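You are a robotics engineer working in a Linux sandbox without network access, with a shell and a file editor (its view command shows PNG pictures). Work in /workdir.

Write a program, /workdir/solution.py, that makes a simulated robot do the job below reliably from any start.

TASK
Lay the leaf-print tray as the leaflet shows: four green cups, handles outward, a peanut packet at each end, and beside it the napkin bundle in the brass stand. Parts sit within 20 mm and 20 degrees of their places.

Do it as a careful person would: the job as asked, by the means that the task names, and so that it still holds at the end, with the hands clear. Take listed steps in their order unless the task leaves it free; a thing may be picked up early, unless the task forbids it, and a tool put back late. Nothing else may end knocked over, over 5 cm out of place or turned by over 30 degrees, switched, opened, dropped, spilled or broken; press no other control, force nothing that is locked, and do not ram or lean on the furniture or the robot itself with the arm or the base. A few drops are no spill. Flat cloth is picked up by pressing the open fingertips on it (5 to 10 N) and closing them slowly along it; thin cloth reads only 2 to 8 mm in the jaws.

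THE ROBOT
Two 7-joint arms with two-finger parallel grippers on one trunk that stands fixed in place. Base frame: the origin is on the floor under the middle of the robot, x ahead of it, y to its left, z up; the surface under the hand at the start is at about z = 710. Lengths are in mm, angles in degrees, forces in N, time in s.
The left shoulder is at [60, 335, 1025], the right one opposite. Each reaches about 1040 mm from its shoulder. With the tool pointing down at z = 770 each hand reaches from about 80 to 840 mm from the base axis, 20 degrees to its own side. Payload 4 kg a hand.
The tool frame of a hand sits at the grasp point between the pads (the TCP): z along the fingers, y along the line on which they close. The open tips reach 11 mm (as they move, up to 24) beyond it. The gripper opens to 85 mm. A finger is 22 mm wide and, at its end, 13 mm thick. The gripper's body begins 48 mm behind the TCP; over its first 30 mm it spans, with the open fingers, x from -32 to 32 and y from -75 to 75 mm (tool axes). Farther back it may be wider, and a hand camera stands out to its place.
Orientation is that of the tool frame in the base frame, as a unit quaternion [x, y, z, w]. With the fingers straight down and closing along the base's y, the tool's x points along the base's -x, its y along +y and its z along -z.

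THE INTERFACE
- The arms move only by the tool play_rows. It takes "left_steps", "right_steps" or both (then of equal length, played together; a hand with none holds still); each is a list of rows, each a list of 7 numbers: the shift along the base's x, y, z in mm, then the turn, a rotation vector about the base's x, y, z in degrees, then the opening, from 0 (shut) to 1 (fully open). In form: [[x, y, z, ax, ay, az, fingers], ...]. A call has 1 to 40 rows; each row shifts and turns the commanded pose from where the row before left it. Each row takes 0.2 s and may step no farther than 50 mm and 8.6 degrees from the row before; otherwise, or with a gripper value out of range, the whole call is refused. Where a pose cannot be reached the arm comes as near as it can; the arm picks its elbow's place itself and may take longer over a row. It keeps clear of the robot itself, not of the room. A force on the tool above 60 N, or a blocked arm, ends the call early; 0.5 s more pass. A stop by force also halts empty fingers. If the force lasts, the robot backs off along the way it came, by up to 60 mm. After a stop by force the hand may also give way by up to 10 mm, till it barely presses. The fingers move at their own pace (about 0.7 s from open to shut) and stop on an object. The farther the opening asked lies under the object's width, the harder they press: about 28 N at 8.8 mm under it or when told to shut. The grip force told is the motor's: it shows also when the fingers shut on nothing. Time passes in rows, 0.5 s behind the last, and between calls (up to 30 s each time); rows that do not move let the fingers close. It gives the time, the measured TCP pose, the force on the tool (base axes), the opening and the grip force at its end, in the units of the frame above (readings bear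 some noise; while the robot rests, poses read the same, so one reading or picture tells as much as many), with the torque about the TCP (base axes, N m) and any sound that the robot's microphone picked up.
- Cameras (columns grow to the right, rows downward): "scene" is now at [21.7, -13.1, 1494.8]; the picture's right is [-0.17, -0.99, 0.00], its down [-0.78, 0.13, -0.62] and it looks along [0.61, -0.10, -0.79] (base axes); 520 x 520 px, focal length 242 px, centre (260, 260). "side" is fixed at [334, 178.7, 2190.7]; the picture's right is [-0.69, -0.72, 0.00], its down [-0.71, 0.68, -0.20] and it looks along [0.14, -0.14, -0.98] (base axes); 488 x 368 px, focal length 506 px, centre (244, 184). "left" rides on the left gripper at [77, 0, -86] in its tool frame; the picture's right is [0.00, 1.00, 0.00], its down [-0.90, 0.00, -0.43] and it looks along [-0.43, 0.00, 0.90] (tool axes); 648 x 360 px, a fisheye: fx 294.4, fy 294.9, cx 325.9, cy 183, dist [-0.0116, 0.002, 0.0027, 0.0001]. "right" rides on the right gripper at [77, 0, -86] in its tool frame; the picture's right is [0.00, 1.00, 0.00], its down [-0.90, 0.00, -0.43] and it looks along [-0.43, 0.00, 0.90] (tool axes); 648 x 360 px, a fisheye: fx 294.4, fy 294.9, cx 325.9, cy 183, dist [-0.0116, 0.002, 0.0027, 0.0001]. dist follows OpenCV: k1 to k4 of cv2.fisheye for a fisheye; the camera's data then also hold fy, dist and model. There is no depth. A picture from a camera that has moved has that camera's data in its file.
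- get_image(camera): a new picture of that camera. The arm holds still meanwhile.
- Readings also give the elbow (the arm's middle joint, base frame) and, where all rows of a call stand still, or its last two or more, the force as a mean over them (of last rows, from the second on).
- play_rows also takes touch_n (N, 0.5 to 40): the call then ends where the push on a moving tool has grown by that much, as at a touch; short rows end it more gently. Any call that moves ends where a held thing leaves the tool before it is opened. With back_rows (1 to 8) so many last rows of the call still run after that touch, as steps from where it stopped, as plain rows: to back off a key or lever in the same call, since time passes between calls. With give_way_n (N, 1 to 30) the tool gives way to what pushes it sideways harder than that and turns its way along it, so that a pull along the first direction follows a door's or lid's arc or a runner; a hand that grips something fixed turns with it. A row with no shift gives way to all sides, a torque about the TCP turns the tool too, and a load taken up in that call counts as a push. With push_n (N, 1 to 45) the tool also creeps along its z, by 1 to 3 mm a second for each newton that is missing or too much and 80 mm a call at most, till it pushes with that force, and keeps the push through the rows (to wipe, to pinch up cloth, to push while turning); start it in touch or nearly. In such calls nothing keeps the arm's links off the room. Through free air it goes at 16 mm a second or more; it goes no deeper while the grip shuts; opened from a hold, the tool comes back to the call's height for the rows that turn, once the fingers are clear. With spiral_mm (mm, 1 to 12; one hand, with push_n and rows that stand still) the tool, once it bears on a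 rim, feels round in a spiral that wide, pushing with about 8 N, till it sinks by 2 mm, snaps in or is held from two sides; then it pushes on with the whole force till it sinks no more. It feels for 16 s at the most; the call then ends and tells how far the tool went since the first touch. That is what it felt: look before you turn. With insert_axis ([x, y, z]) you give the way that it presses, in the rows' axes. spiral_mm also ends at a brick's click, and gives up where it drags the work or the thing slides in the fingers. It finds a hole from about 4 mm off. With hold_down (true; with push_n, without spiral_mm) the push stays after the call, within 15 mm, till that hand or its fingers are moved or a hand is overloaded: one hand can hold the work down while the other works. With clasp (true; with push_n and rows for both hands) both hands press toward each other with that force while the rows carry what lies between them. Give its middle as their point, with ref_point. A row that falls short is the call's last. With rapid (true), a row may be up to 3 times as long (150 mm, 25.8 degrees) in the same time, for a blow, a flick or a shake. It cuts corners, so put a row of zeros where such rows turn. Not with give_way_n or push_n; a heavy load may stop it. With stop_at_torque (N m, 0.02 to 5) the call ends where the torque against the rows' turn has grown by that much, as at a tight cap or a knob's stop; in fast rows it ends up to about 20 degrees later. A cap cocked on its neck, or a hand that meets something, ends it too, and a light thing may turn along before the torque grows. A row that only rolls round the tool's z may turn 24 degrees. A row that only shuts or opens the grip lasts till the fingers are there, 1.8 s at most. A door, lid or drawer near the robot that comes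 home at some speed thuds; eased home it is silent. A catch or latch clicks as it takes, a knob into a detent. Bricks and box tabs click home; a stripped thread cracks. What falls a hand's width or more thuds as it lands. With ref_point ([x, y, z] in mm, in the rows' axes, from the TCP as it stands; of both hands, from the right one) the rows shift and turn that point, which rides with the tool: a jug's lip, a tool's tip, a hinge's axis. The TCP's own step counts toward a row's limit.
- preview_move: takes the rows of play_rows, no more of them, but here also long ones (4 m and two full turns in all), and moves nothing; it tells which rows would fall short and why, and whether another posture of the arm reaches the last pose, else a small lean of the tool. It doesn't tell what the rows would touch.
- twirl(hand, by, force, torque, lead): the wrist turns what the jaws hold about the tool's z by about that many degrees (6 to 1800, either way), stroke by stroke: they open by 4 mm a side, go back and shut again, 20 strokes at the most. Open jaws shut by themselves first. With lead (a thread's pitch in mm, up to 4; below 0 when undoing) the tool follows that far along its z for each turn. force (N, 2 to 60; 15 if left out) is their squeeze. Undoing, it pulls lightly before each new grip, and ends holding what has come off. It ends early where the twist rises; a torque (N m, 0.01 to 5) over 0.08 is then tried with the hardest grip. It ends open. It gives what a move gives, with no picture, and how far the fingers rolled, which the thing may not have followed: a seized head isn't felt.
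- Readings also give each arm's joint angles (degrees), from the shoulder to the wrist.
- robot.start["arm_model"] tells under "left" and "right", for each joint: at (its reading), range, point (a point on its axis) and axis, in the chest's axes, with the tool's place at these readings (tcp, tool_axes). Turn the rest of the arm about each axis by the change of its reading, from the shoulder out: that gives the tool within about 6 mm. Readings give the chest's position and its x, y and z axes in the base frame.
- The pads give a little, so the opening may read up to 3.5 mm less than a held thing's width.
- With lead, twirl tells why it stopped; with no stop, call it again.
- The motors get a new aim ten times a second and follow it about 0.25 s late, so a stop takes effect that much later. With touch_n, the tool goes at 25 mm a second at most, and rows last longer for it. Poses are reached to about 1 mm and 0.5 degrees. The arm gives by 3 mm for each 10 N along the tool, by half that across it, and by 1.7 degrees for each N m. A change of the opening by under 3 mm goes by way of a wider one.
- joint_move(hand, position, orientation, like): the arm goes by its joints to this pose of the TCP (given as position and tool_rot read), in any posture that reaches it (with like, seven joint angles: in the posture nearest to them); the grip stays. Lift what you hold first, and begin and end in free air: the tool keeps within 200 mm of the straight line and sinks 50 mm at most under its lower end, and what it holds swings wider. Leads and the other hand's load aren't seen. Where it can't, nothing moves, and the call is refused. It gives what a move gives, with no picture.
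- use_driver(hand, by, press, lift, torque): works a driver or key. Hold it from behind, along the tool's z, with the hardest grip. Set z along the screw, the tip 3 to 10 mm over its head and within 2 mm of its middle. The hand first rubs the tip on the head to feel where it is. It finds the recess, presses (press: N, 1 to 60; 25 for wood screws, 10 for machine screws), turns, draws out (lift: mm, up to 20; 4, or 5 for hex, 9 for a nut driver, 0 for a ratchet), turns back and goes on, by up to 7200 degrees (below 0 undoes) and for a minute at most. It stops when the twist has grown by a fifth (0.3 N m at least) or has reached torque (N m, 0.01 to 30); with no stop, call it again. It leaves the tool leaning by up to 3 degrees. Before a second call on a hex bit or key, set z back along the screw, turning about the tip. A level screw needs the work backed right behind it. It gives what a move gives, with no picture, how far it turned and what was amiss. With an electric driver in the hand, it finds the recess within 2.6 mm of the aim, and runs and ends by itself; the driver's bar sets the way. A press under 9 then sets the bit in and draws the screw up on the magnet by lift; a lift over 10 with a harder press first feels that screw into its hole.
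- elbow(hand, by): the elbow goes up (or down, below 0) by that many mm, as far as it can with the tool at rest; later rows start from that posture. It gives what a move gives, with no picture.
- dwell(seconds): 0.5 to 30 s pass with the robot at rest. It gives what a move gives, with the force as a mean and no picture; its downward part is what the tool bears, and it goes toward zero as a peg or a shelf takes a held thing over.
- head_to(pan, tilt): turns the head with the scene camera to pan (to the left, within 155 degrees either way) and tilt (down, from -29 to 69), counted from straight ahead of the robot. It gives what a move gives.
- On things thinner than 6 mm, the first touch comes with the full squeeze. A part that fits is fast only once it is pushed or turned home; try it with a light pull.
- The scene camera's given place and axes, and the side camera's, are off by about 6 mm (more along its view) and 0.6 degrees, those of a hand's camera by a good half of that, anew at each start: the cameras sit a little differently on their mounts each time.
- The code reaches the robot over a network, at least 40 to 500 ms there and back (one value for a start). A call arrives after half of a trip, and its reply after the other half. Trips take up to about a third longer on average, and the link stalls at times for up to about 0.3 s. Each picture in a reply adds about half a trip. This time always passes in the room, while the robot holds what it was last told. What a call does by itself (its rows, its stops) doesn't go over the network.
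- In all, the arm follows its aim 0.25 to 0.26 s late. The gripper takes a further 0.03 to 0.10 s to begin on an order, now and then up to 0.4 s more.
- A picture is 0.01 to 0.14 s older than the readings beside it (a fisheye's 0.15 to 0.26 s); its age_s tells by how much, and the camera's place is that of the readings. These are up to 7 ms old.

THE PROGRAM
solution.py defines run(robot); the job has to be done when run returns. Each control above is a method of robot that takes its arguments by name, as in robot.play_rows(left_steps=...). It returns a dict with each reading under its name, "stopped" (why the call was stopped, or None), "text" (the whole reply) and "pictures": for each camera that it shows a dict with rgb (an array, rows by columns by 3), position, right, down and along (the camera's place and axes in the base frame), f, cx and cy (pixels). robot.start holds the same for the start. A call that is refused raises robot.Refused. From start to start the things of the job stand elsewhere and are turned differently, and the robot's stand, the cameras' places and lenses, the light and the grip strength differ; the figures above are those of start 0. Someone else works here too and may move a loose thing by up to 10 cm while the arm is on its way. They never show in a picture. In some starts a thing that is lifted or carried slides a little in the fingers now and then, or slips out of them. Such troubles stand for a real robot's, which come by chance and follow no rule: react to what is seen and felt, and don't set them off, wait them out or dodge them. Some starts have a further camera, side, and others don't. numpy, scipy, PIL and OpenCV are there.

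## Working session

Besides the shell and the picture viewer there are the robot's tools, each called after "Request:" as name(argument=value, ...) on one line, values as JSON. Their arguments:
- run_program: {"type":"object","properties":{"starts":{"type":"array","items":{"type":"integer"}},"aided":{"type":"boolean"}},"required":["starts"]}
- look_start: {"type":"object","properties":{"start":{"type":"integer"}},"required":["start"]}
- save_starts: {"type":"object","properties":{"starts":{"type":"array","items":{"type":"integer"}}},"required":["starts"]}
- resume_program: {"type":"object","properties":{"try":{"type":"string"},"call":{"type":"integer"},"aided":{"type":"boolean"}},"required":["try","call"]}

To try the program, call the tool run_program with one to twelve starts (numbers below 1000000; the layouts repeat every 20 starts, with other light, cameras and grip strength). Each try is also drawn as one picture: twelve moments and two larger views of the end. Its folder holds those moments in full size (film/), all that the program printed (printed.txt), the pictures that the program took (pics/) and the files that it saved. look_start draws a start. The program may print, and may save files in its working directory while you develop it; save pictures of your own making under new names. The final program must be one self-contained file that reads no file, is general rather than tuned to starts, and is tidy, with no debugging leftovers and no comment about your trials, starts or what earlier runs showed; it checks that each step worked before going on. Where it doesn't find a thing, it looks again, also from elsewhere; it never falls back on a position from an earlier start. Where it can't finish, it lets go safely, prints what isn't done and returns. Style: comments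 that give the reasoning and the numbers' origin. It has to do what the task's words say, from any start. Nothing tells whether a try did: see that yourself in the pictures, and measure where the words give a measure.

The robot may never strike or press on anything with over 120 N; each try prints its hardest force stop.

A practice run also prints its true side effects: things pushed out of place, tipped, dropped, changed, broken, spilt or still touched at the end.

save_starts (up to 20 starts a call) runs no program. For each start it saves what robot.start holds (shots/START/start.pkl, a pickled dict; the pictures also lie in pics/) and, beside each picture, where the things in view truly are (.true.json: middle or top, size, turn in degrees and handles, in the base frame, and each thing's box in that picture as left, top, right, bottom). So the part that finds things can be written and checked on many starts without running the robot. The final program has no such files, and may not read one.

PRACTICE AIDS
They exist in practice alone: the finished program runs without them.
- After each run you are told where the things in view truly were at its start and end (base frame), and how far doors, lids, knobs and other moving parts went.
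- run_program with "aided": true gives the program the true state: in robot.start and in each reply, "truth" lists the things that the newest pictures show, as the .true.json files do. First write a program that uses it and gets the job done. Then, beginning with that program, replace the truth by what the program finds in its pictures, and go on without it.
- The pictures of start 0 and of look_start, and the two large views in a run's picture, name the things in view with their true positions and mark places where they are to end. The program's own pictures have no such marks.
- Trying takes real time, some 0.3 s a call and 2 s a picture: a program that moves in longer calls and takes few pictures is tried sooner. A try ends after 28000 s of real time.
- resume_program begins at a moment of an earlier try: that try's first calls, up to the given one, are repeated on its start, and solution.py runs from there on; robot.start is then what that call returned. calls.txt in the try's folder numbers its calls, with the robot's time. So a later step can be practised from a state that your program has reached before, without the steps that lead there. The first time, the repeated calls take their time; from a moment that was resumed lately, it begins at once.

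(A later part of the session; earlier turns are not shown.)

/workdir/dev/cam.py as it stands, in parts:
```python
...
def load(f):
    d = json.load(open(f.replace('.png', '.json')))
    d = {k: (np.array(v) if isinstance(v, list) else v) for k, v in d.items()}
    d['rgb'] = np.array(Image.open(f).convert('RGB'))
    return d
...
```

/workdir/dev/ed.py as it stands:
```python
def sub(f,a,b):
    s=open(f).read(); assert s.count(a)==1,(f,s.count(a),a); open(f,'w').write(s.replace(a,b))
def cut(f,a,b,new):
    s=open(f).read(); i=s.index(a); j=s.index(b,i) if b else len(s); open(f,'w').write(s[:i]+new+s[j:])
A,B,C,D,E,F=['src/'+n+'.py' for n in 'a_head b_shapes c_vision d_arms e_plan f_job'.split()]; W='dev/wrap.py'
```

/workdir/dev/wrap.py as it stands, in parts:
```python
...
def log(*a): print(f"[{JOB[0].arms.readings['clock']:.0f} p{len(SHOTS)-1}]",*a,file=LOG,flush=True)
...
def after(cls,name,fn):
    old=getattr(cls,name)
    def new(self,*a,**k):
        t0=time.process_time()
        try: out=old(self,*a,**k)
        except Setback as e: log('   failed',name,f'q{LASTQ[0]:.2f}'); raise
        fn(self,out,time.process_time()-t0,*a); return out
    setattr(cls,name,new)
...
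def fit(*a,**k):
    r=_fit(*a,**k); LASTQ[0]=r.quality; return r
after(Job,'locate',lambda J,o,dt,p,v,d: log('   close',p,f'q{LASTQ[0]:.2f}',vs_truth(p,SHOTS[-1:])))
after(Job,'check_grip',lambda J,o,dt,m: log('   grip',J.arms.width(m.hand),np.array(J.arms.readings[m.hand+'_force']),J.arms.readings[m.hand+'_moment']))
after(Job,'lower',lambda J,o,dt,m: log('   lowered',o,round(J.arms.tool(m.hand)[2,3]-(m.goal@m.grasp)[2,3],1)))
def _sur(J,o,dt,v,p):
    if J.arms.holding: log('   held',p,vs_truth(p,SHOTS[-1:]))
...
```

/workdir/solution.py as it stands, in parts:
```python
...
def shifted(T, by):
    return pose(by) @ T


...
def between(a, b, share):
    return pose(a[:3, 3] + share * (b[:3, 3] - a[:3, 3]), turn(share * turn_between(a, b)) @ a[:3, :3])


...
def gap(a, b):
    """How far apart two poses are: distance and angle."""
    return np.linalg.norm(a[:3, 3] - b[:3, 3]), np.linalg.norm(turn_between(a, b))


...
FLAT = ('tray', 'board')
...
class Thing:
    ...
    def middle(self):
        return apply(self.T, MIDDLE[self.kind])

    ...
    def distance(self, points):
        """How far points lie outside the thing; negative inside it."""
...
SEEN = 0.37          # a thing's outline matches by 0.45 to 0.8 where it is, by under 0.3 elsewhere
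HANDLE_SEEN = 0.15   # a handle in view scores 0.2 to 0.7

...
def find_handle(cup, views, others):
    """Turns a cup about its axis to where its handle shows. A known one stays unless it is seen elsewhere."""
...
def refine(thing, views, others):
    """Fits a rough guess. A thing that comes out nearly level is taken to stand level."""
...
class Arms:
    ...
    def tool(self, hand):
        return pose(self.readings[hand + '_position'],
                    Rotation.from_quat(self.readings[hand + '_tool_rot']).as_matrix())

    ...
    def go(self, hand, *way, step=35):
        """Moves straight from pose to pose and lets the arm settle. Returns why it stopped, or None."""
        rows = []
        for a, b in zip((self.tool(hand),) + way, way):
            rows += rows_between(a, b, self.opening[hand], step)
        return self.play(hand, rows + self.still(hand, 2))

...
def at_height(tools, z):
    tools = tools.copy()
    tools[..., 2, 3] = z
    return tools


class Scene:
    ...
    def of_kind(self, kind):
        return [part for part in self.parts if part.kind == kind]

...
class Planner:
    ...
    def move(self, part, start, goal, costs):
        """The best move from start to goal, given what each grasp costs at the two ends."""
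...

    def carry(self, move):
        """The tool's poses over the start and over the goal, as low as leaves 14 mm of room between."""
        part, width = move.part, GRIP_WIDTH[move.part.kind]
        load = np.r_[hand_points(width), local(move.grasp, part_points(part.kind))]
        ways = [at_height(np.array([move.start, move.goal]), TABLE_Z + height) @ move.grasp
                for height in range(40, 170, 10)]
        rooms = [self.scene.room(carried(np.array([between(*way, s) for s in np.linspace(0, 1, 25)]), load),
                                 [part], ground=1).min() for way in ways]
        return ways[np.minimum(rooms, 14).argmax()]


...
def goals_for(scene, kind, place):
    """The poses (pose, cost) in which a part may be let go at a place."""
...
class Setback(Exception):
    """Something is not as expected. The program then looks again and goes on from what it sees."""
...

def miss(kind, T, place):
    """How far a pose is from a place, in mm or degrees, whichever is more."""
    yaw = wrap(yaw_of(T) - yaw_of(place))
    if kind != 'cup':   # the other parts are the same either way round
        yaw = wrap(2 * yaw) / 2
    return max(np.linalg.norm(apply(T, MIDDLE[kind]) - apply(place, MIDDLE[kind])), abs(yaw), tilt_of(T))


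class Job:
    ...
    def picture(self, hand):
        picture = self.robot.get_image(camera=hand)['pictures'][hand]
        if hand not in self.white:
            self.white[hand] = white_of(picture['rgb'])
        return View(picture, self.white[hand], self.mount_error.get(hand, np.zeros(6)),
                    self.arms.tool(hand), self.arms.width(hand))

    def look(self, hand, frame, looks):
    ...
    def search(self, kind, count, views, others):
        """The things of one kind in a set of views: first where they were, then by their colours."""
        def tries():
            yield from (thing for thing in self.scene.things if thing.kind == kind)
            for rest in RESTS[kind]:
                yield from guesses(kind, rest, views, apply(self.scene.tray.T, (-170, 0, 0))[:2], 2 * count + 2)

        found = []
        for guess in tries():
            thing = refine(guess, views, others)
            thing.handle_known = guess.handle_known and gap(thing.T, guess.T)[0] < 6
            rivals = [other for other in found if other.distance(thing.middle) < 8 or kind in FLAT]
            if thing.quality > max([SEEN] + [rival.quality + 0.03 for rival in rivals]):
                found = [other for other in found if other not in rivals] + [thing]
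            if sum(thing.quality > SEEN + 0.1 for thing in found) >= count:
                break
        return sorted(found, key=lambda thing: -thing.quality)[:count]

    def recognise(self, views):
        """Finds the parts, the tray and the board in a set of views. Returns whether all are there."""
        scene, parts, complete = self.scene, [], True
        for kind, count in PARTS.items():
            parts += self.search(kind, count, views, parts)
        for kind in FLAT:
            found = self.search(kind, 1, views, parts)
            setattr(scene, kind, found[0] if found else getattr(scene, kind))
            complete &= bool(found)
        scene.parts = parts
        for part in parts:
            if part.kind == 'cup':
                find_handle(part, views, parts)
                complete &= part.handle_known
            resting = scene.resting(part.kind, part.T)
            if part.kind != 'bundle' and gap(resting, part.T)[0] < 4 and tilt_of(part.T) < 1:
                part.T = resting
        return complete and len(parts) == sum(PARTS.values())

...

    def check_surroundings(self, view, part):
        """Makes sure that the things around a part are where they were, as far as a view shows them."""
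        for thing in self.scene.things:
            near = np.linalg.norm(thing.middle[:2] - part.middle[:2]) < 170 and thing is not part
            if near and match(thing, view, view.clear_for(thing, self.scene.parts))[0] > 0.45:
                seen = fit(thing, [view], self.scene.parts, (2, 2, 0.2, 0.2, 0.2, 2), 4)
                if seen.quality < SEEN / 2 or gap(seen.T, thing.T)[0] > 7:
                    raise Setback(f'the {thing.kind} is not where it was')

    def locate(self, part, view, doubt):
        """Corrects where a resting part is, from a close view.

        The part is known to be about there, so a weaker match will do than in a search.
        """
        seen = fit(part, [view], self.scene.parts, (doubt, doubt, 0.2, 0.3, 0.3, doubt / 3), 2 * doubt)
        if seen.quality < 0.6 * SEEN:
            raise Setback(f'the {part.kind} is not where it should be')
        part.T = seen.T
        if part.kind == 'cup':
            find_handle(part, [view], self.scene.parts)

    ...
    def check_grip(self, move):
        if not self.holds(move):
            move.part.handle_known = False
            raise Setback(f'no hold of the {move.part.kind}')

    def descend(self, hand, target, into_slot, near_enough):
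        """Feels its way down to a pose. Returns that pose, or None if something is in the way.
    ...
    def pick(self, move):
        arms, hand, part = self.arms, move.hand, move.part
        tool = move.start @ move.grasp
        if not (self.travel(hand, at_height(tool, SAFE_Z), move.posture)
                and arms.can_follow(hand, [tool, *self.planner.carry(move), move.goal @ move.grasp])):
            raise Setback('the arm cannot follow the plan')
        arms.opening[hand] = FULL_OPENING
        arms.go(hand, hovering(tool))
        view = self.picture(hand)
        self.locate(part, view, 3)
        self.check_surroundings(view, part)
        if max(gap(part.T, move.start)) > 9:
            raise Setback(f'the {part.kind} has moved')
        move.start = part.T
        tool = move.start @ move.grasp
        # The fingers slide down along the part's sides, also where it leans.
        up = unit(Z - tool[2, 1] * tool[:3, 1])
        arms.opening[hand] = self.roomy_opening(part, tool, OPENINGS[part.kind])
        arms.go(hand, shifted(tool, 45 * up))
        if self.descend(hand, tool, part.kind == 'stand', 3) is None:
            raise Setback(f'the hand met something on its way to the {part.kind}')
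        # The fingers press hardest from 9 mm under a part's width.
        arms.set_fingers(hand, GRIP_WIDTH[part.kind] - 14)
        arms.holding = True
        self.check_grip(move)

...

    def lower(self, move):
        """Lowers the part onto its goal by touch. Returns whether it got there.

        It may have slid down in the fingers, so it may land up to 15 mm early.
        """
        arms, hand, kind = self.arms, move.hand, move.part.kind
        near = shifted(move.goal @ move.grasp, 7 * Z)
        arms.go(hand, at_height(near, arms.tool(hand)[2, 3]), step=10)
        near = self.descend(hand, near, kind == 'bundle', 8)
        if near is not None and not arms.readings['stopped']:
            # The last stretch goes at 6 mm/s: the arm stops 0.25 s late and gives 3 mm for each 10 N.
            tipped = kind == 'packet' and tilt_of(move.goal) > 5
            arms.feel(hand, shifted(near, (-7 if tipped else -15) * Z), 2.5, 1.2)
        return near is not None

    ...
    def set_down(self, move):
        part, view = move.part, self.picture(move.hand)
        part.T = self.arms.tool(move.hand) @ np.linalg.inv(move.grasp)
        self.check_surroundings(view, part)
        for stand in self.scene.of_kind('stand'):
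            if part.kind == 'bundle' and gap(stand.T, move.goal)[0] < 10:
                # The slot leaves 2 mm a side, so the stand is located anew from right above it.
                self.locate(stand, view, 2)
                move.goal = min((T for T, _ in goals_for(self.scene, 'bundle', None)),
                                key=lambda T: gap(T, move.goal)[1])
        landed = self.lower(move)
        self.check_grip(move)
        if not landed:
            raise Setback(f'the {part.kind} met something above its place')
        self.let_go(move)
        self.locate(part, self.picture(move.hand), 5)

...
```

```bash
cd /workdir; python3 - <<'EOF'
exec(open('dev/ed.py').read())
sub(C,'''HANDLE_SEEN = 0.15 ''','''STILL_SEEN = 0.22    # a weaker match will do for a thing that shows where it is known to be
HANDLE_SEEN = 0.15 ''')
cut(F,'''        found = []
        for guess in tries():''','''    def recognise''','''        found = []
        for guess in tries():
            thing, least = refine(guess, views, others), SEEN
            if guess in self.scene.parts and gap(thing.T, guess.T)[0] < 6:
                thing.handle_known, least = guess.handle_known, STILL_SEEN
                thing.T = updated(guess.T, thing.T)
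            rivals = [other for other in found if other.distance(thing.middle) < 8 or kind in FLAT]
            if thing.quality > max([least] + [rival.quality + 0.03 for rival in rivals]):
                found = [other for other in found if other not in rivals] + [thing]
            if sum(thing.quality > SEEN + 0.05 for thing in found) >= count:
                break
        return sorted(found, key=lambda thing: -thing.quality)[:count]

''')
sub(F,'''def miss(kind''','''def updated(known, seen):
    """The pose to go on with. Pictures err by up to 2.5 mm; the hand sets parts down more exactly."""
    return known if max(gap(known, seen)) < 3 else seen


def miss(kind''')
cut(F,'''    def locate(self''','''        if part.kind == 'cup':
            find_handle(part, [view], self.scene.parts)''','''    def locate(self, part, view, doubt):
        """Corrects where a resting part is, from a close view."""
        seen = fit(part, [view], self.scene.parts, (doubt, doubt, 0.2, 0.3, 0.3, doubt), 2 * doubt)
        if seen.quality < STILL_SEEN:
            raise Setback(f'the {part.kind} is not where it should be')
        part.T = updated(part.T, seen.T)
''')
cut(F,'''    def carry(self''','''    def lower(self''','''    def move_load(self, move, target, step):
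        stopped = self.arms.go(move.hand, target, step=step)
        self.check_grip(move)
        if stopped or max(gap(self.arms.tool(move.hand), target)) > 5:
            raise Setback(f'the {move.part.kind} was stopped on its way')
        move.part.T = target @ np.linalg.inv(move.grasp)

    def carry(self, move):
        """Lifts the part and takes it over its goal.

        From there the part hides the goal, so the hand halts 90 mm short of it for a look.
        """
        lifted, over = self.planner.carry(move)
        self.move_load(move, lifted, 15)
        self.move_load(move, between(over, lifted, 90 / max(gap(over, lifted)[0], 90)), 30)
        view = self.picture(move.hand)
        self.check_surroundings(view, move.goal, move.part)
        for stand in self.scene.of_kind('stand'):
            if move.part.kind == 'bundle' and gap(stand.T, move.goal)[0] < 10:
                self.locate(stand, view, 3)
                move.goal = min((T for T, _ in goals_for(self.scene, 'bundle', None)),
                                key=lambda T: gap(T, move.goal)[1])
        self.move_load(move, at_height(move.goal @ move.grasp, over[2, 3]), 20)

''')
sub(F,'''        near = shifted(move.goal @ move.grasp, 7 * Z)
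        arms.go(hand, at_height(near, arms.tool(hand)[2, 3]), step=10)
        near = self.descend(hand, near, kind == 'bundle', 8)
''','''        near = self.descend(hand, shifted(move.goal @ move.grasp, 7 * Z), kind == 'bundle', 8)
''')
cut(F,'''        part, view = move.part, self.picture(move.hand)
        part.T = self.arms.tool''','''        landed = self.lower''','''        part = move.part
''')
sub(F,'''    def check_surroundings(self, view, part):
        """Makes sure that the things around a part are where they were, as far as a view shows them."""
        for thing in self.scene.things:
            near = np.linalg.norm(thing.middle[:2] - part.middle[:2]) < 170 and thing is not part''','''    def check_surroundings(self, view, place, part):
        """Makes sure that the other things near a place are where they were, as far as a view shows them."""
        for thing in self.scene.things:
            near = np.linalg.norm(thing.middle[:2] - place[:2, 3]) < 170 and thing is not part''')
sub(F,'self.check_surroundings(view, part)','self.check_surroundings(view, part.T, part)')
sub(W,'def _sur(J,o,dt,v,p):','def _sur(J,o,dt,v,pl,p):')
sub(W,"after(Job,'check_grip',lambda J,o,dt,m: log('   grip',","after(Job,'pick',lambda J,o,dt,m: log('   grip',")
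EOF
cat src/*.py dev/wrap.py > solution.py; python3 -c "import ast;ast.parse(open('solution.py').read())"
```

```text
(no output)
```

Request:
run_program(starts=[5,14,0,13,9,17], aided=true)

```text
start 5: the program ran to its end; ended at 753 s after 303 calls; force stops 0; side effects: none; picture: runs/016_start5/film.png
truly, at the start (base frame, mm): green cup middle [710.0, -105.0, 750.0], turned 113.0 degrees; green cup middle [707.0, -275.0, 750.0], turned -74.0 degrees; green cup middle [511.0, -92.0, 746.0], turned -96.0 degrees; green cup middle [558.0, -278.0, 749.0], turned 135.0 degrees; peanut packet middle [653.0, 253.0, 728.0], turned 84.0 degrees; peanut packet middle [625.0, 136.0, 728.0], turned -92.0 degrees; brass napkin stand middle [625.0, 66.0, 752.0], turned 0.0 degrees; napkin bundle middle [624.0, 8.0, 770.0], turned 0.0 degrees; snack board middle [624.0, -7.0, 727.0], turned -90.0 degrees
truly, at the end (base frame, mm): green cup middle [968.0, -110.0, 746.0], turned 0.0 degrees; green cup middle [964.0, -30.0, 746.0], turned 3.0 degrees; green cup middle [864.0, -111.0, 746.0], turned -180.0 degrees; green cup middle [863.0, -34.0, 746.0], turned -172.0 degrees; peanut packet middle [910.0, 43.0, 724.0], turned -88.0 degrees; peanut packet middle [913.0, -187.0, 724.0], turned -87.0 degrees; brass napkin stand middle [924.0, -335.0, 744.0], turned 2.0 degrees; napkin bundle middle [928.0, -335.0, 766.0], turned 2.0 degrees
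[]
clock 752.8 pics 61

start 14: the program ran to its end; ended at 551 s after 218 calls; force stops 0; side effects: none; picture: runs/016_start14/film.png
truly, at the start (base frame, mm): green cup middle [680.0, -129.0, 748.0], turned 135.0 degrees; green cup middle [668.0, -333.0, 750.0], turned -46.0 degrees; green cup middle [508.0, -131.0, 750.0], turned -132.0 degrees; green cup middle [487.0, -289.0, 750.0], turned -93.0 degrees; peanut packet middle [662.0, 211.0, 723.0], turned -80.0 degrees; peanut packet middle [645.0, 83.0, 728.0], turned -93.0 degrees; brass napkin stand middle [575.0, 3.0, 752.0], turned 0.0 degrees; napkin bundle middle [575.0, -55.0, 770.0], turned 0.0 degrees; snack board middle [575.0, -70.0, 727.0], turned -90.0 degrees
truly, at the end (base frame, mm): green cup middle [813.0, -83.0, 746.0], turned -179.0 degrees; green cup middle [918.0, -79.0, 746.0], turned 3.0 degrees; green cup middle [812.0, -159.0, 746.0], turned 178.0 degrees; green cup middle [919.0, -155.0, 746.0], turned 3.0 degrees; peanut packet middle [865.0, -4.0, 724.0], turned -87.0 degrees; peanut packet middle [873.0, -235.0, 724.0], turned -88.0 degrees; brass napkin stand middle [867.0, -383.0, 744.0], turned 1.0 degrees; napkin bundle middle [867.0, -383.0, 766.0], turned 1.0 degrees
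Looking again: the bundle is not where it was
[]
clock 550.8 pics 44

start 0: the program ran to its end; ended at 517 s after 225 calls; force stops 0; side effects: none; picture: runs/016_start0/film.png
truly, at the start (base frame, mm): green cup middle [574.0, -223.0, 750.0], turned 170.0 degrees; green cup middle [522.0, -379.0, 750.0], turned 36.0 degrees; green cup middle [406.0, -209.0, 750.0], turned -31.0 degrees; green cup middle [402.0, -393.0, 749.0], turned 31.0 degrees; peanut packet middle [451.0, 132.0, 728.0], turned 147.0 degrees; peanut packet middle [475.0, 23.0, 728.0], turned -92.0 degrees; brass napkin stand middle [475.0, -47.0, 752.0], turned 0.0 degrees; napkin bundle middle [475.0, -105.0, 770.0], turned 0.0 degrees; teaspoon middle [700.0, -525.0, 717.0], turned 5.0 degrees; snack board middle [475.0, -120.0, 727.0], turned -90.0 degrees; leaflet middle [856.0, 228.0, 830.0], turned -92.0 degrees; teaspoon middle [705.0, -575.0, 717.0], turned -4.0 degrees
truly, at the end (base frame, mm): green cup middle [712.0, -133.0, 746.0], turned -180.0 degrees; green cup middle [815.0, -130.0, 746.0], turned 3.0 degrees; green cup middle [714.0, -211.0, 746.0], turned -177.0 degrees; green cup middle [818.0, -208.0, 746.0], turned 3.0 degrees; peanut packet middle [766.0, -56.0, 724.0], turned -88.0 degrees; peanut packet middle [766.0, -286.0, 724.0], turned -89.0 degrees; brass napkin stand middle [767.0, -435.0, 744.0], turned 1.0 degrees; napkin bundle middle [768.0, -435.0, 766.0], turned 1.0 degrees; paper napkin middle [677.0, 611.0, 742.0]; paper napkin middle [682.0, 602.0, 743.0]; paper napkin middle [681.0, 614.0, 743.0]; zip bag middle [690.0, 613.0, 739.0]; snack packet middle [711.0, 527.0, 743.0], turned 89.0 degrees; napkin holder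 middle [671.0, 654.0, 727.0], turned 39.0 degrees; snack packet middle [711.0, 526.0, 724.0], turned 90.0 degrees
Looking again: no hold of the packet
[]
clock 516.6 pics 47

start 13: the program ran to its end; ended at 639 s after 268 calls; force stops 0; side effects: none; picture: runs/016_start13/film.png
truly, at the start (base frame, mm): green cup middle [697.0, -63.0, 750.0], turned 37.0 degrees; green cup middle [711.0, -160.0, 750.0], turned 5.0 degrees; green cup middle [549.0, -72.0, 750.0], turned -66.0 degrees; green cup middle [508.0, -230.0, 744.0], turned -170.0 degrees; peanut packet middle [645.0, 295.0, 724.0], turned -162.0 degrees; peanut packet middle [615.0, 156.0, 728.0], turned -90.0 degrees; brass napkin stand middle [617.0, 86.0, 752.0], turned 2.0 degrees; napkin bundle middle [618.0, 29.0, 770.0], turned 2.0 degrees; snack board middle [619.0, 14.0, 727.0], turned -88.0 degrees
truly, at the end (base frame, mm): green cup middle [964.0, 20.0, 746.0], turned 3.0 degrees; green cup middle [967.0, -60.0, 746.0], turned 1.0 degrees; green cup middle [862.0, 17.0, 746.0], turned 180.0 degrees; green cup middle [863.0, -60.0, 746.0], turned -179.0 degrees; peanut packet middle [912.0, 93.0, 724.0], turned -88.0 degrees; peanut packet middle [924.0, -136.0, 724.0], turned -88.0 degrees; brass napkin stand middle [928.0, -286.0, 744.0], turned 3.0 degrees; napkin bundle middle [928.0, -285.0, 766.0], turned 2.0 degrees
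Looking again: the arm cannot follow the plan
Looking again: the bundle is not where it was
[]
clock 639.1 pics 56

start 9: the program ran to its end; ended at 523 s after 235 calls; force stops 0; side effects: none; picture: runs/016_start9/film.png
truly, at the start (base frame, mm): green cup middle [481.0, -142.0, 750.0], turned 125.0 degrees; green cup middle [450.0, -296.0, 746.0], turned -12.0 degrees; green cup middle [337.0, -92.0, 750.0], turned 31.0 degrees; green cup middle [352.0, -255.0, 750.0], turned 102.0 degrees; peanut packet middle [507.0, 246.0, 728.0], turned -58.0 degrees; peanut packet middle [411.0, 132.0, 728.0], turned -93.0 degrees; brass napkin stand middle [410.0, 62.0, 752.0], turned -1.0 degrees; napkin bundle middle [408.0, 4.0, 770.0], turned -1.0 degrees; snack board middle [408.0, -11.0, 727.0], turned -91.0 degrees; placemat middle [708.0, -74.0, 710.0]; leaf-print serving tray middle [712.0, -72.0, 720.0], turned -88.0 degrees; teaspoon middle [650.0, -425.0, 717.0], turned 5.0 degrees; leaflet middle [780.0, 322.0, 830.0], turned -90.0 degrees; teaspoon middle [655.0, -475.0, 717.0], turned -4.0 degrees
truly, at the end (base frame, mm): green cup middle [760.0, -29.0, 746.0], turned 7.0 degrees; green cup middle [664.0, -111.0, 746.0], turned -174.0 degrees; green cup middle [659.0, -30.0, 746.0], turned -179.0 degrees; green cup middle [765.0, -109.0, 746.0], turned -3.0 degrees; peanut packet middle [709.0, 45.0, 724.0], turned -92.0 degrees; peanut packet middle [717.0, -188.0, 724.0], turned -88.0 degrees; brass napkin stand middle [719.0, -334.0, 744.0], turned 1.0 degrees; napkin bundle middle [718.0, -334.0, 766.0], turned 1.0 degrees; snack packet middle [661.0, 627.0, 743.0], turned 89.0 degrees; paper napkin middle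 [632.0, 702.0, 743.0]; paper napkin middle [627.0, 711.0, 742.0]; paper napkin middle [631.0, 714.0, 743.0]; snack packet middle [661.0, 626.0, 724.0], turned 90.0 degrees; teaspoon middle [655.0, -475.0, 717.0], turned -4.0 degrees; zip bag middle [640.0, 713.0, 739.0]; teaspoon middle [650.0, -425.0, 717.0], turned 5.0 degrees
Looking again: no hold of the cup
Looking again: no hold of the packet
[]
clock 523.3 pics 49

start 17: the program ran to its end; ended at 575 s after 243 calls; force stops 0; side effects: none; picture: runs/016_start17/film.png
truly, at the start (base frame, mm): green cup middle [679.0, -97.0, 748.0], turned 166.0 degrees; green cup middle [662.0, -182.0, 750.0], turned 5.0 degrees; green cup middle [464.0, -70.0, 748.0], turned -50.0 degrees; green cup middle [489.0, -288.0, 747.0], turned 162.0 degrees; peanut packet middle [622.0, 212.0, 728.0], turned 87.0 degrees; peanut packet middle [586.0, 128.0, 728.0], turned -96.0 degrees; brass napkin stand middle [581.0, 58.0, 752.0], turned -4.0 degrees; napkin bundle middle [577.0, 0.0, 770.0], turned -4.0 degrees; snack board middle [576.0, -15.0, 727.0], turned -94.0 degrees
truly, at the end (base frame, mm): green cup middle [811.0, -31.0, 746.0], turned 179.0 degrees; green cup middle [915.0, -31.0, 746.0], turned 2.0 degrees; green cup middle [918.0, -108.0, 746.0], turned 0.0 degrees; green cup middle [811.0, -110.0, 746.0], turned -178.0 degrees; peanut packet middle [857.0, 42.0, 724.0], turned -93.0 degrees; peanut packet middle [867.0, -183.0, 724.0], turned -92.0 degrees; brass napkin stand middle [869.0, -332.0, 744.0], turned 1.0 degrees; napkin bundle middle [868.0, -334.0, 766.0], turned 1.0 degrees
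Looking again: no hold of the packet
[]
clock 575.4 pics 50
```

```bash
cd /workdir; cat > dev/sb.sh <<'EOF'
#!/bin/bash
# context of each setback
for d in "$@"; do echo "== $d"; grep -v "^\[[0-9]* p[0-9]*\]      " $d/log.txt | awk '/MOVE/{buf=""} {buf=buf"\n"$0} /SETBACK/{print substr(buf,2); buf=""}' | cut -c1-${W:-200}; done
EOF
chmod +x dev/sb.sh; dev/sb.sh runs/016_start*; for d in runs/016_start*; do echo $d; grep -h "MOVE\|recognise" $d/log.txt | awk '{ if ($3=="MOVE") printf "%s:%s ", $1,$4; else printf "%s:R-%s ", $1, $4}'; echo; done
```

```text
== runs/016_start0
[341 p28] MOVE packet at (453, 134, 718), turned -123, leaning 0 -> [760.7 -56.6 728. ] yaw 1 tip 15 | left pitch 24 tcp [ 1.8  0.  25.5] cost 3.4 room [10.  11.4] 2s
[392 p33]    close packet at (453, 134, 718), turned -123, leaning 0 q0.71 err [ 2.5  1.7 -0.5] yaw -0 truetilt 0
[400 p33]    failed pick q0.71
[401 p33] SETBACK no hold of the packet
== runs/016_start13
[330 p26] MOVE stand at (616, 85, 718), turned -178, leaning 0 -> [ 916.6 -285.6  710. ] yaw -179 tip 0 | right pitch 33 tcp [ 25.8 -10.8  66.4] cost 1.2 room [18.5 99. ] 0s
[333 p26] REFUSED joint_move it found no way there; nothing moved
[333 p26]    failed pick q0.84
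[333 p26] SETBACK the arm cannot follow the plan
[444 p37] MOVE packet at (613, 155, 718), turned -1, leaning 0 -> [ 921.8 -135.8  733.7] yaw 2 tip 21 | right pitch 33 tcp [-25.8   0.   25.5] cost 2.6 room [10. 13.] 5s
[457 p38]    close packet at (613, 155, 718), turned -1, leaning 0 q0.52 err [-1.7 -1.2 -0.5] yaw -1 truetilt 0
[465 p38]    grip 56.0 [ 0.4  0.2 -0.3] [-0.02, -0.06, 0.01]
[472 p39]    failed check_surroundings q0.09
[484 p39]    stop play_rows row 8 (right hand): touch [587.7 155.  744.1] [-0.3 -0.4  0.3]
[487 p39]    lowered True 0.6
[493 p39] SETBACK the bundle is not where it was
== runs/016_start14
[322 p25] MOVE packet at (644, 84, 718), turned -3, leaning 0 -> [ 864.4 -233.3  728. ] yaw 1 tip 15 | right pitch 33 tcp [10.2  0.  25.5] cost 1.8 room [10.  12.3] 5s
[337 p26]    close packet at (644, 84, 718), turned -3, leaning 0 q0.58 err [-0.9  1.  -0.5] yaw 0 truetilt 0
[345 p26]    grip 56.3 [-0.1  1.4  0.8] [-0.02, 0.0, 0.03]
[352 p27]    failed check_surroundings q0.10
[365 p27]    stop play_rows row 9 (right hand): touch [654.   83.8 743.9] [-0.8 -0.4  1. ]
[368 p27]    lowered True 0.4
[375 p27] SETBACK the bundle is not where it was
== runs/016_start17
[408 p31] MOVE packet at (619, 197, 718), turned -100, leaning 0 -> [859.6  44.2 728. ] yaw 1 tip 15 | left pitch 33 tcp [10.2  0.  25.5] cost 3.7 room [9.9 9. ] 2s
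[457 p36]    close packet at (619, 197, 718), turned -100, leaning 0 q0.61 err [ 0.4  2.9 -0.6] yaw -0 truetilt 0
[464 p36]    failed pick q0.61
[466 p36] SETBACK no hold of the packet
== runs/016_start5
== runs/016_start9
[55 p7] MOVE cup at (486, -149, 718), turned 124, leaning 0 -> [752.6 -29.3 714. ] yaw 1 tip 0 | right pitch 24 tcp [ 1.8 -0.5 54.9] cost 0.7 room [76.2 99. ] 3s
[79 p8]    close cup at (486, -149, 718), turned 124, leaning 0 q0.96 err [-0.5  1.1 -0.5] yaw -1 truetilt 0
[86 p8]    grip 58.3 [-0.2 -0.6  0. ] [0.0, 0.02, 0.01]
[89 p8]    stop play_rows row 12 (right hand): the held thing left the tool [603.5 -92.3 804.7] [-1.2  1.7  0. ]
[93 p8] SETBACK no hold of the cup
[402 p34] MOVE packet at (505, 247, 718), turned 32, leaning 0 -> [708.6  44.1 728. ] yaw 1 tip 15 | right pitch 33 tcp [10.2  0.  25.5] cost 2.1 room [42.  9.] 2s
[411 p35]    close packet at (505, 247, 718), turned 32, leaning 0 q0.65 err [-1.6  0.6 -0.5] yaw 0 truetilt 0
[418 p35]    grip 55.9 [-1.  -0.4 -0.3] [0.01, -0.02, 0.01]
[418 p35]    stop play_rows row 9 (right hand): the held thing left the tool [513.8 252.9 819. ] [0.7 0.3 0.9]
[422 p35] SETBACK no hold of the packet
runs/016_start0
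[54:R-True [54:cup [104:cup [144:cup [180:cup [218:stand [260:bundle [298:packet [341:packet [435:R-True [435:packet [510:R-True 
runs/016_start13
[56:R-True [56:cup [103:cup [164:cup [242:cup [289:cup [330:stand [357:R-True [357:stand [404:bundle [444:packet [517:R-True [517:packet [562:packet [632:R-True 
runs/016_start14
[60:R-True [60:cup [109:cup [149:cup [190:cup [232:stand [280:bundle [322:packet [403:R-True [403:packet [456:packet [544:R-True 
runs/016_start17
[55:R-True [55:cup [105:cup [153:cup [188:cup [227:stand [272:bundle [312:packet [355:packet [408:packet [496:R-True [496:packet [568:R-True 
runs/016_start5
[58:R-True [58:cup [108:cup [160:cup [202:cup [251:cup [293:stand [339:bundle [382:packet [431:packet [518:packet [594:R-True [594:bundle [640:stand [676:bundle [746:R-True 
runs/016_start9
[55:R-True [55:cup [122:R-True [122:cup [164:cup [203:cup [242:cup [279:stand [318:bundle [356:packet [402:packet [448:R-True [448:packet [514:R-True 
```

View /workdir/runs/016_start13/film.png

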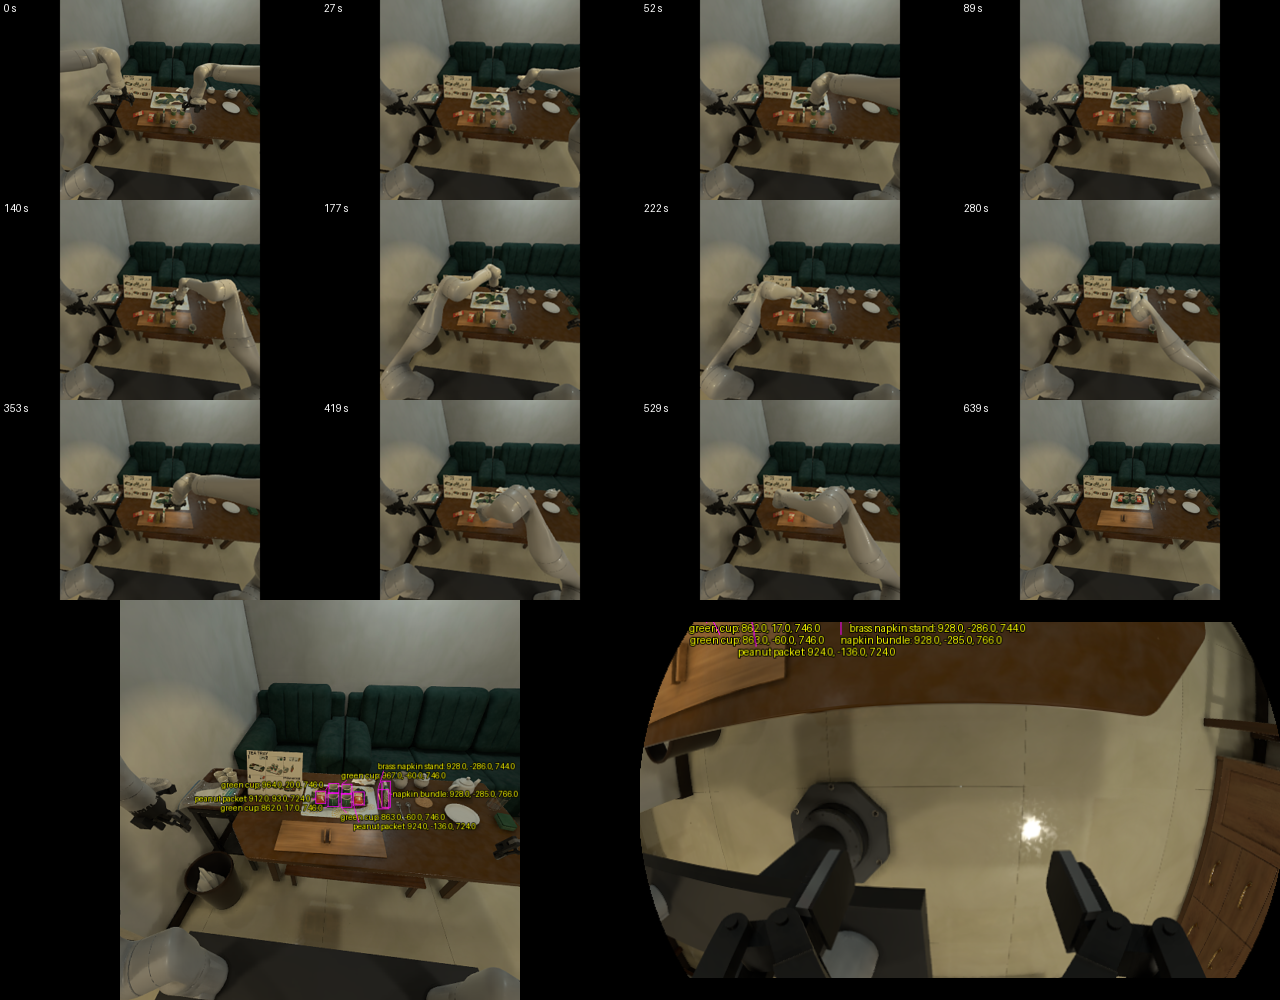

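```bash
cd /workdir; grep -h " tray at" runs/016_start*/log.txt | cut -c1-120; sed -n '/p2[89]\] MOVE packet/,$p' runs/016_start0/log.txt | grep -v "cup\|stand\|bundle\|board\|tray" | cut -c1-170;  sed -n '/\[408 p31\] MOVE packet/,$p' runs/016_start17/log.txt | grep -v "cup\|stand\|bundle\|board\|tray" | cut -c1-170; grep -A14 "^\[594.*recognise" runs/016_start5/log.txt | cut -c1-150
```

```text
[54 p7]      tray at (763, -171, 710), turned 1, leaning 0 q0.49 err [ 1.2  1.5 -0.9] yaw -1 truetilt 0
[435 p38]      tray at (767, -170, 710), turned 1, leaning 0 q0.48 err [ 0.7  1.  -0.1] yaw -1 truetilt 0
[510 p46]      tray at (767, -170, 711), turned 2, leaning 0 q0.49 err [0.8 0.9 0.1] yaw -0 truetilt 0
[56 p7]      tray at (912, -22, 710), turned 1, leaning 0 q0.48 err [-0.2  0.4 -0.9] yaw 0 truetilt 0
[357 p31]      tray at (918, -22, 711), turned 2, leaning 0 q0.51 err [-0.3 -0.9 -0.1] yaw 0 truetilt 0
[517 p44]      tray at (918, -22, 712), turned 2, leaning 0 q0.51 err [-0.4 -0.5  0.1] yaw 0 truetilt 0
[632 p55]      tray at (917, -22, 711), turned 2, leaning 0 q0.50 err [-0.5 -0.5 -0.2] yaw 0 truetilt 0
[60 p7]      tray at (862, -119, 710), turned 1, leaning 0 q0.48 err [ 0.2  2.7 -1.2] yaw 0 truetilt 0
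[403 p32]      tray at (868, -120, 712), turned 2, leaning 0 q0.49 err [0.2 2.1 1.3] yaw -0 truetilt 0
[544 p43]      tray at (868, -120, 712), turned 2, leaning 0 q0.48 err [0.4 2.1 0.4] yaw -0 truetilt 0
[55 p7]      tray at (862, -70, 709), turned 1, leaning 0 q0.48 err [-0.2  2.2 -2.5] yaw -1 truetilt 0
[496 p41]      tray at (866, -70, 711), turned 2, leaning 0 q0.48 err [-0.5  1.2 -0.6] yaw -0 truetilt 0
[568 p49]      tray at (866, -70, 711), turned 2, leaning 0 q0.49 err [-0.3  0.9  0.3] yaw -0 truetilt 0
[58 p7]      tray at (913, -72, 710), turned 1, leaning 0 q0.49 err [ 0.9 -0.1 -1.4] yaw 0 truetilt 0
[594 p46]      tray at (917, -71, 712), turned 2, leaning 0 q0.51 err [ 0.9 -0.3  1. ] yaw -0 truetilt 0
[746 p60]      tray at (917, -71, 711), turned 2, leaning 0 q0.51 err [ 0.9 -0.2  0.8] yaw -0 truetilt 0
[55 p7]      tray at (711, -69, 709), turned 1, leaning 0 q0.47 err [-0.5  2.8 -2.9] yaw -1 truetilt 0
[122 p13]      tray at (711, -70, 709), turned 1, leaning 0 q0.43 err [-0.6  2.2 -1.2] yaw -1 truetilt 0
[448 p40]      tray at (712, -70, 710), turned 1, leaning 0 q0.44 err [-0.6  2.4 -0.9] yaw 0 truetilt 0
[514 p48]      tray at (713, -70, 709), turned 1, leaning 0 q0.44 err [-0.5  2.4 -2.2] yaw 0 truetilt 0
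[341 p28] MOVE packet at (453, 134, 718), turned -123, leaning 0 -> [760.7 -56.6 728. ] yaw 1 tip 15 | left pitch 24 tcp [ 1.8  0.  25.5] cost 3.4 room [10.  11.4] 2s
[392 p33]    close packet at (453, 134, 718), turned -123, leaning 0 q0.71 err [ 2.5  1.7 -0.5] yaw -0 truetilt 0
[400 p33]    failed pick q0.71
[401 p33] SETBACK no hold of the packet
[435 p38] recognise True 5s {'right': array([-1.6, -1.5,  4.6,  0.1,  0. , -0.1]), 'left': array([ 2. , -0.4, -1.5, -0.2,  0.3,  0. ])}
[435 p38]      packet at (766, -285, 714), turned 1, leaning 0 q0.69 err [-0.3  1.5 -0.5] yaw 0 truetilt 0
[435 p38]      packet at (498, 48, 718), turned -127, leaning 0 q0.60 err [ 1.7  0.9 -0.5] yaw -0 truetilt 0
[435 p38] MOVE packet at (498, 48, 718), turned -127, leaning 0 -> [763.7 -56.1 728. ] yaw 1 tip 15 | left pitch 24 tcp [ 1.8  0.  25.5] cost 3.1 room [10.  11.6] 1s
[451 p39]    close packet at (498, 48, 718), turned -127, leaning 0 q0.65 err [ 1.7  0.9 -0.5] yaw -0 truetilt 0
[458 p39]    grip 56.1 [-1.2 -0.7 -0.1] [0.01, -0.02, 0.0]
[465 p40]    held packet at (677, -23, 750), turned -39, leaning 12 err [-1.9  1.9  1.1] yaw 1 truetilt 11
[471 p40]    lowered True 0.6
[478 p41]    close packet at (764, -56, 714), turned 1, leaning 0 q0.69 err [-2.3 -0.1 -0.5] yaw -1 truetilt 0
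[510 p46] recognise True 4s {'right': array([-1.6, -1.5,  4.6,  0.1,  0. , -0.1]), 'left': array([ 2. , -0.4, -1.5, -0.2,  0.3,  0. ])}
[510 p46]      packet at (766, -285, 714), turned 1, leaning 0 q0.68 err [-0.3  1.5 -0.5] yaw 0 truetilt 0
[510 p46]      packet at (764, -56, 714), turned 1, leaning 0 q0.64 err [-2.3 -0.1 -0.5] yaw -1 truetilt 0
[408 p31] MOVE packet at (619, 197, 718), turned -100, leaning 0 -> [859.6  44.2 728. ] yaw 1 tip 15 | left pitch 33 tcp [10.2  0.  25.5] cost 3.7 room [9.9 9. ] 2s
[457 p36]    close packet at (619, 197, 718), turned -100, leaning 0 q0.61 err [ 0.4  2.9 -0.6] yaw -0 truetilt 0
[464 p36]    failed pick q0.61
[466 p36] SETBACK no hold of the packet
[496 p41] recognise True 5s {'right': array([-1.4,  0.9, -5.7, -0. ,  0.4,  0.2]), 'left': array([-1.6, -0. ,  0. ,  0. ,  0.1,  0.2])}
[496 p41]      packet at (864, -184, 714), turned 1, leaning 0 q0.65 err [-3.1 -0.7 -0.4] yaw 3 truetilt 0
[496 p41]      packet at (550, 132, 718), turned -104, leaning 0 q0.59 err [ 0.6  2.  -0.5] yaw -0 truetilt 0
[496 p41] MOVE packet at (550, 132, 718), turned -104, leaning 0 -> [861.8  44.1 733.7] yaw 2 tip 21 | left pitch 24 tcp [-22.2   0.   25.5] cost 3.9 room [10.  10.5] 1s
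[514 p42]    close packet at (550, 132, 718), turned -104, leaning 0 q0.55 err [ 0.6  2.  -0.5] yaw -0 truetilt 0
[521 p42]    grip 55.8 [ 1.2 -0.1  1.4] [-0.03, -0.02, 0.03]
[527 p43]    held packet at (772, 65, 761), turned -30, leaning 16 err [-0.3 -0.6 -1.4] yaw 1 truetilt 17
[534 p43]    lowered True -1.2
[540 p44]    close packet at (856, 41, 714), turned -3, leaning 0 q0.65 err [-1.5 -0.9 -0.5] yaw 0 truetilt 0
[568 p49] recognise True 4s {'right': array([-1.4,  0.9, -5.7, -0. ,  0.4,  0.2]), 'left': array([-1.6, -0. ,  0. ,  0. ,  0.1,  0.2])}
[568 p49]      packet at (856, 41, 715), turned -3, leaning 0 q0.68 err [-1.5 -0.9  0. ] yaw 0 truetilt 0
[568 p49]      packet at (864, -184, 714), turned 1, leaning 0 q0.64 err [-3.1 -0.7 -0.5] yaw 3 truetilt 0
[594 p46] recognise True 5s {'right': array([ 1.2,  1.9,  3.9,  0.1,  0. , -0.4]), 'left': array([ 0.6, -0.6, -4. , -0.3,  0.1, -0. ])}
[594 p46]      tray at (917, -71, 712), turned 2, leaning 0 q0.51 err [ 0.9 -0.3  1. ] yaw -0 truetilt 0
[594 p46]      board at (625, -9, 710), turned -0, leaning 0 q0.91 err [ 1.2 -1.7 -0.5] yaw -0 truetilt 0
[594 p46]      bundle at (915, -339, 713), turned 2, leaning 0 q0.41 err [ 1.2 -0.1 -0.5] yaw -0 truetilt 0
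[594 p46]      cup at (874, -112, 714), turned -179, leaning 0 q0.63 err [-0.4 -1.4 -0.5] yaw 1 truetilt 0
[594 p46]      cup at (954, -32, 714), turned 4, leaning 0 q0.57 err [ 0.2 -1.6 -0.5] yaw 1 truetilt 0
[594 p46]      cup at (870, -34, 714), turned -170, leaning 0 q0.54 err [-2.7 -1.7 -0.5] yaw 2 truetilt 0
[594 p46]      cup at (959, -112, 714), turned 0, leaning 0 q0.43 err [ 1.3 -2.1 -0.5] yaw 0 truetilt 0
[594 p46]      stand at (915, -339, 710), turned 2, leaning 0 q0.65 err [ 1.2 -1.1  0. ] yaw -0 truetilt 0
[594 p46]      packet at (913, -188, 716), turned 3, leaning 0 q0.69 err [-0.4 -1.3  1.2] yaw -0 truetilt 0
[594 p46]      packet at (911, 42, 714), turned 1, leaning 0 q0.65 err [ 0.8 -1.1 -0.5] yaw -1 truetilt 0
[594 p46] MOVE bundle at (915, -339, 713), turned 2, leaning 0 -> [625.3   6.3 717.5] yaw -0 tip 0 | right pitch 33 tcp [-13.1   0.  102. ] cost 0.5 r
[607 p47]    close bundle at (915, -339, 713), turned 2, leaning 0 q0.82 err [ 1.2 -0.1 -0.5] yaw -0 truetilt 0
[614 p47]    grip 15.2 [0.5 0.5 0.2] [-0.02, -0.04, 0.0]
[622 p48]    held bundle at (683, -63, 800), turned 0, leaning 0 err [ 0.1  1.5 -1.5] yaw 0 truetilt 0
```

```bash
cd /workdir; cat > tmp/v.py <<'EOF'
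import pickle
for run in ('016_start5','016_start13','016_start0','016_start14','016_start9'):
    S=pickle.load(open(f'runs/{run}/rec.pkl','rb'))['shots']; last=None; o=[]
    for i,c in enumerate(S):
        for t in c['truth']:
            if 'tray' in t['name']:
                k=(*t['centre'],t['yaw'],t['tilt'])
                if k!=last: o.append(f'{i}:'+','.join(f'{x:.0f}' for x in k)); last=k
    print(run,' '.join(o))
EOF
python3 tmp/v.py; grep -v "^\[[0-9]* p[0-9]*\]      " runs/016_start13/log.txt | head -32 | cut -c1-150
```

```text
016_start5 1:912,-72,720,-89,0 10:913,-72,720,-89,0 16:913,-71,720,-88,0 19:915,-71,719,-88,0 22:916,-71,720,-88,0 31:916,-71,719,-88,0
016_start13 1:912,-22,719,-89,0 10:915,-21,720,-88,0 23:916,-22,720,-88,0 26:918,-21,720,-88,0
016_start0 0:762,-172,719,-88,0 10:764,-171,720,-89,0 13:763,-171,720,-88,0 16:764,-171,720,-88,0 19:766,-171,720,-88,0 28:766,-171,719,-88,0
016_start14 0:862,-122,720,-89,0 10:865,-122,720,-89,0 13:864,-122,720,-88,0 16:867,-123,720,-88,0 19:868,-122,719,-88,0 35:868,-122,720,-88,0
016_start9 0:712,-72,720,-88,0 9:712,-72,719,-88,0 15:712,-72,720,-89,0 19:712,-72,720,-88,0 22:713,-72,720,-88,0 25:713,-72,720,-89,0 34:713,-72,719,-89,0 43:713,-72,720,-89,0
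[56 p7] recognise True 11s {'right': array([ 6.2,  0.8,  3.6, -0. ,  0.2,  0. ])}
[56 p7] MOVE cup at (701, -162, 718), turned 4, leaning 0 -> [954.5 -59.9 714. ] yaw 1 tip 0 | right pitch 50 tcp [ 3.3  0.9 56.1] cost 2.6 room [12.9
[76 p8]    close cup at (701, -162, 718), turned 4, leaning 0 q0.96 err [-0.1 -1.3 -0.5] yaw -1 truetilt 0
[83 p8]    grip 58.5 [-0.4  1.2  2.2] [0.01, -0.05, 0.02]
[88 p9]    held cup at (871, -93, 750), turned 2, leaning 0 err [ 0.  -0.2 -0.5] yaw -0 truetilt 0
[94 p9]    stop play_rows row 10 (right hand): touch [957.4 -59.  770.2] [-0.4 -0.1  0.7]
[96 p9]    lowered True 0.1
[103 p10]    close cup at (955, -60, 714), turned -2, leaning 0 q0.71 err [ 0.5 -1.2 -0.5] yaw -3 truetilt 0
[103 p10] MOVE cup at (690, -70, 718), turned 39, leaning 0 -> [ 668.1 -166.5  717.7] yaw -40 tip 0 | right pitch 12 tcp [ 0.8  0.5 54.6] cost 5.3 roo
[138 p11]    close cup at (690, -70, 718), turned 36, leaning 0 q0.83 err [ 0.7 -1.4 -0.5] yaw -1 truetilt 0
[145 p11]    grip 57.7 [0.1 0.  0.7] [-0.01, 0.0, 0.0]
[149 p12]    held cup at (687, -80, 750), turned 28, leaning 0 err [-0.7 -1.8 -1.5] yaw -2 truetilt 0
[155 p12]    stop play_rows row 10 (right hand): touch [ 669.3 -167.   771.3] [-0.5  0.6  0.3]
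[158 p12]    lowered True -1.0
[164 p13]    close cup at (668, -167, 718), turned -40, leaning 0 q0.81 err [-2.2  0.  -0.5] yaw -2 truetilt 0
[164 p13] MOVE cup at (668, -167, 718), turned -40, leaning 0 -> [953.1  18.1 714. ] yaw 1 tip 0 | left pitch 58 tcp [-2.1  2.1 60.8] cost 3.3 room [1
[212 p18]    close cup at (671, -168, 718), turned -40, leaning 0 q0.96 err [ 0.5 -1.5 -0.5] yaw -2 truetilt 0
[219 p18]    grip 58.1 [-0.7  0.7  0. ] [-0.02, 0.0, 0.03]
[226 p19]    held cup at (878, -32, 790), turned -10, leaning 0 err [ 1.5 -2.6  0.5] yaw -2 truetilt 0
[233 p19]    stop play_rows row 9 (left hand): touch [951.2  20.3 775.2] [0.2 0.  0. ]
[236 p19]    lowered True 0.4
[242 p20]    close cup at (953, 18, 714), turned 4, leaning 0 q0.83 err [ 2.1 -1.2 -0.5] yaw 1 truetilt 0
[242 p20] MOVE cup at (544, -65, 718), turned -66, leaning 0 -> [869.2  16.6 714. ] yaw -179 tip 0 | right pitch 42 tcp [-2.9 -0.8 55.6] cost 1.5 room
[258 p21]    close cup at (544, -65, 718), turned -66, leaning 0 q0.97 err [-0.6 -2.2 -0.5] yaw 0 truetilt 0
[265 p21]    grip 58.5 [-0.9 -0.2  0.5] [0.08, 0.01, -0.03]
[272 p22]    held cup at (783, -6, 790), turned -149, leaning 0 err [-2.1 -1.2 -1.5] yaw 0 truetilt 1
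[280 p22]    stop play_rows row 10 (right hand): touch [872.6  16.7 769.6] [ 0.8 -0.2  0.8]
[282 p22]    lowered True -0.0
[289 p23]    close cup at (869, 17, 714), turned -176, leaning 0 q0.84 err [-0.8 -0.1 -0.5] yaw 4 truetilt 0
[289 p23] MOVE cup at (525, -231, 715), turned -172, leaning 17 -> [870.5 -61.4 714. ] yaw -179 tip 0 | right pitch 58 tcp [ 1.3  2.3 61.2] cost 2.9 r
[302 p24]    close cup at (525, -231, 715), turned -172, leaning 17 q0.96 err [-1.3 -2.2 -1.3] yaw -2 truetilt 18
[309 p24]    grip 58.4 [-0.1 -0.1  1.4] [0.04, -0.02, 0.0]
```

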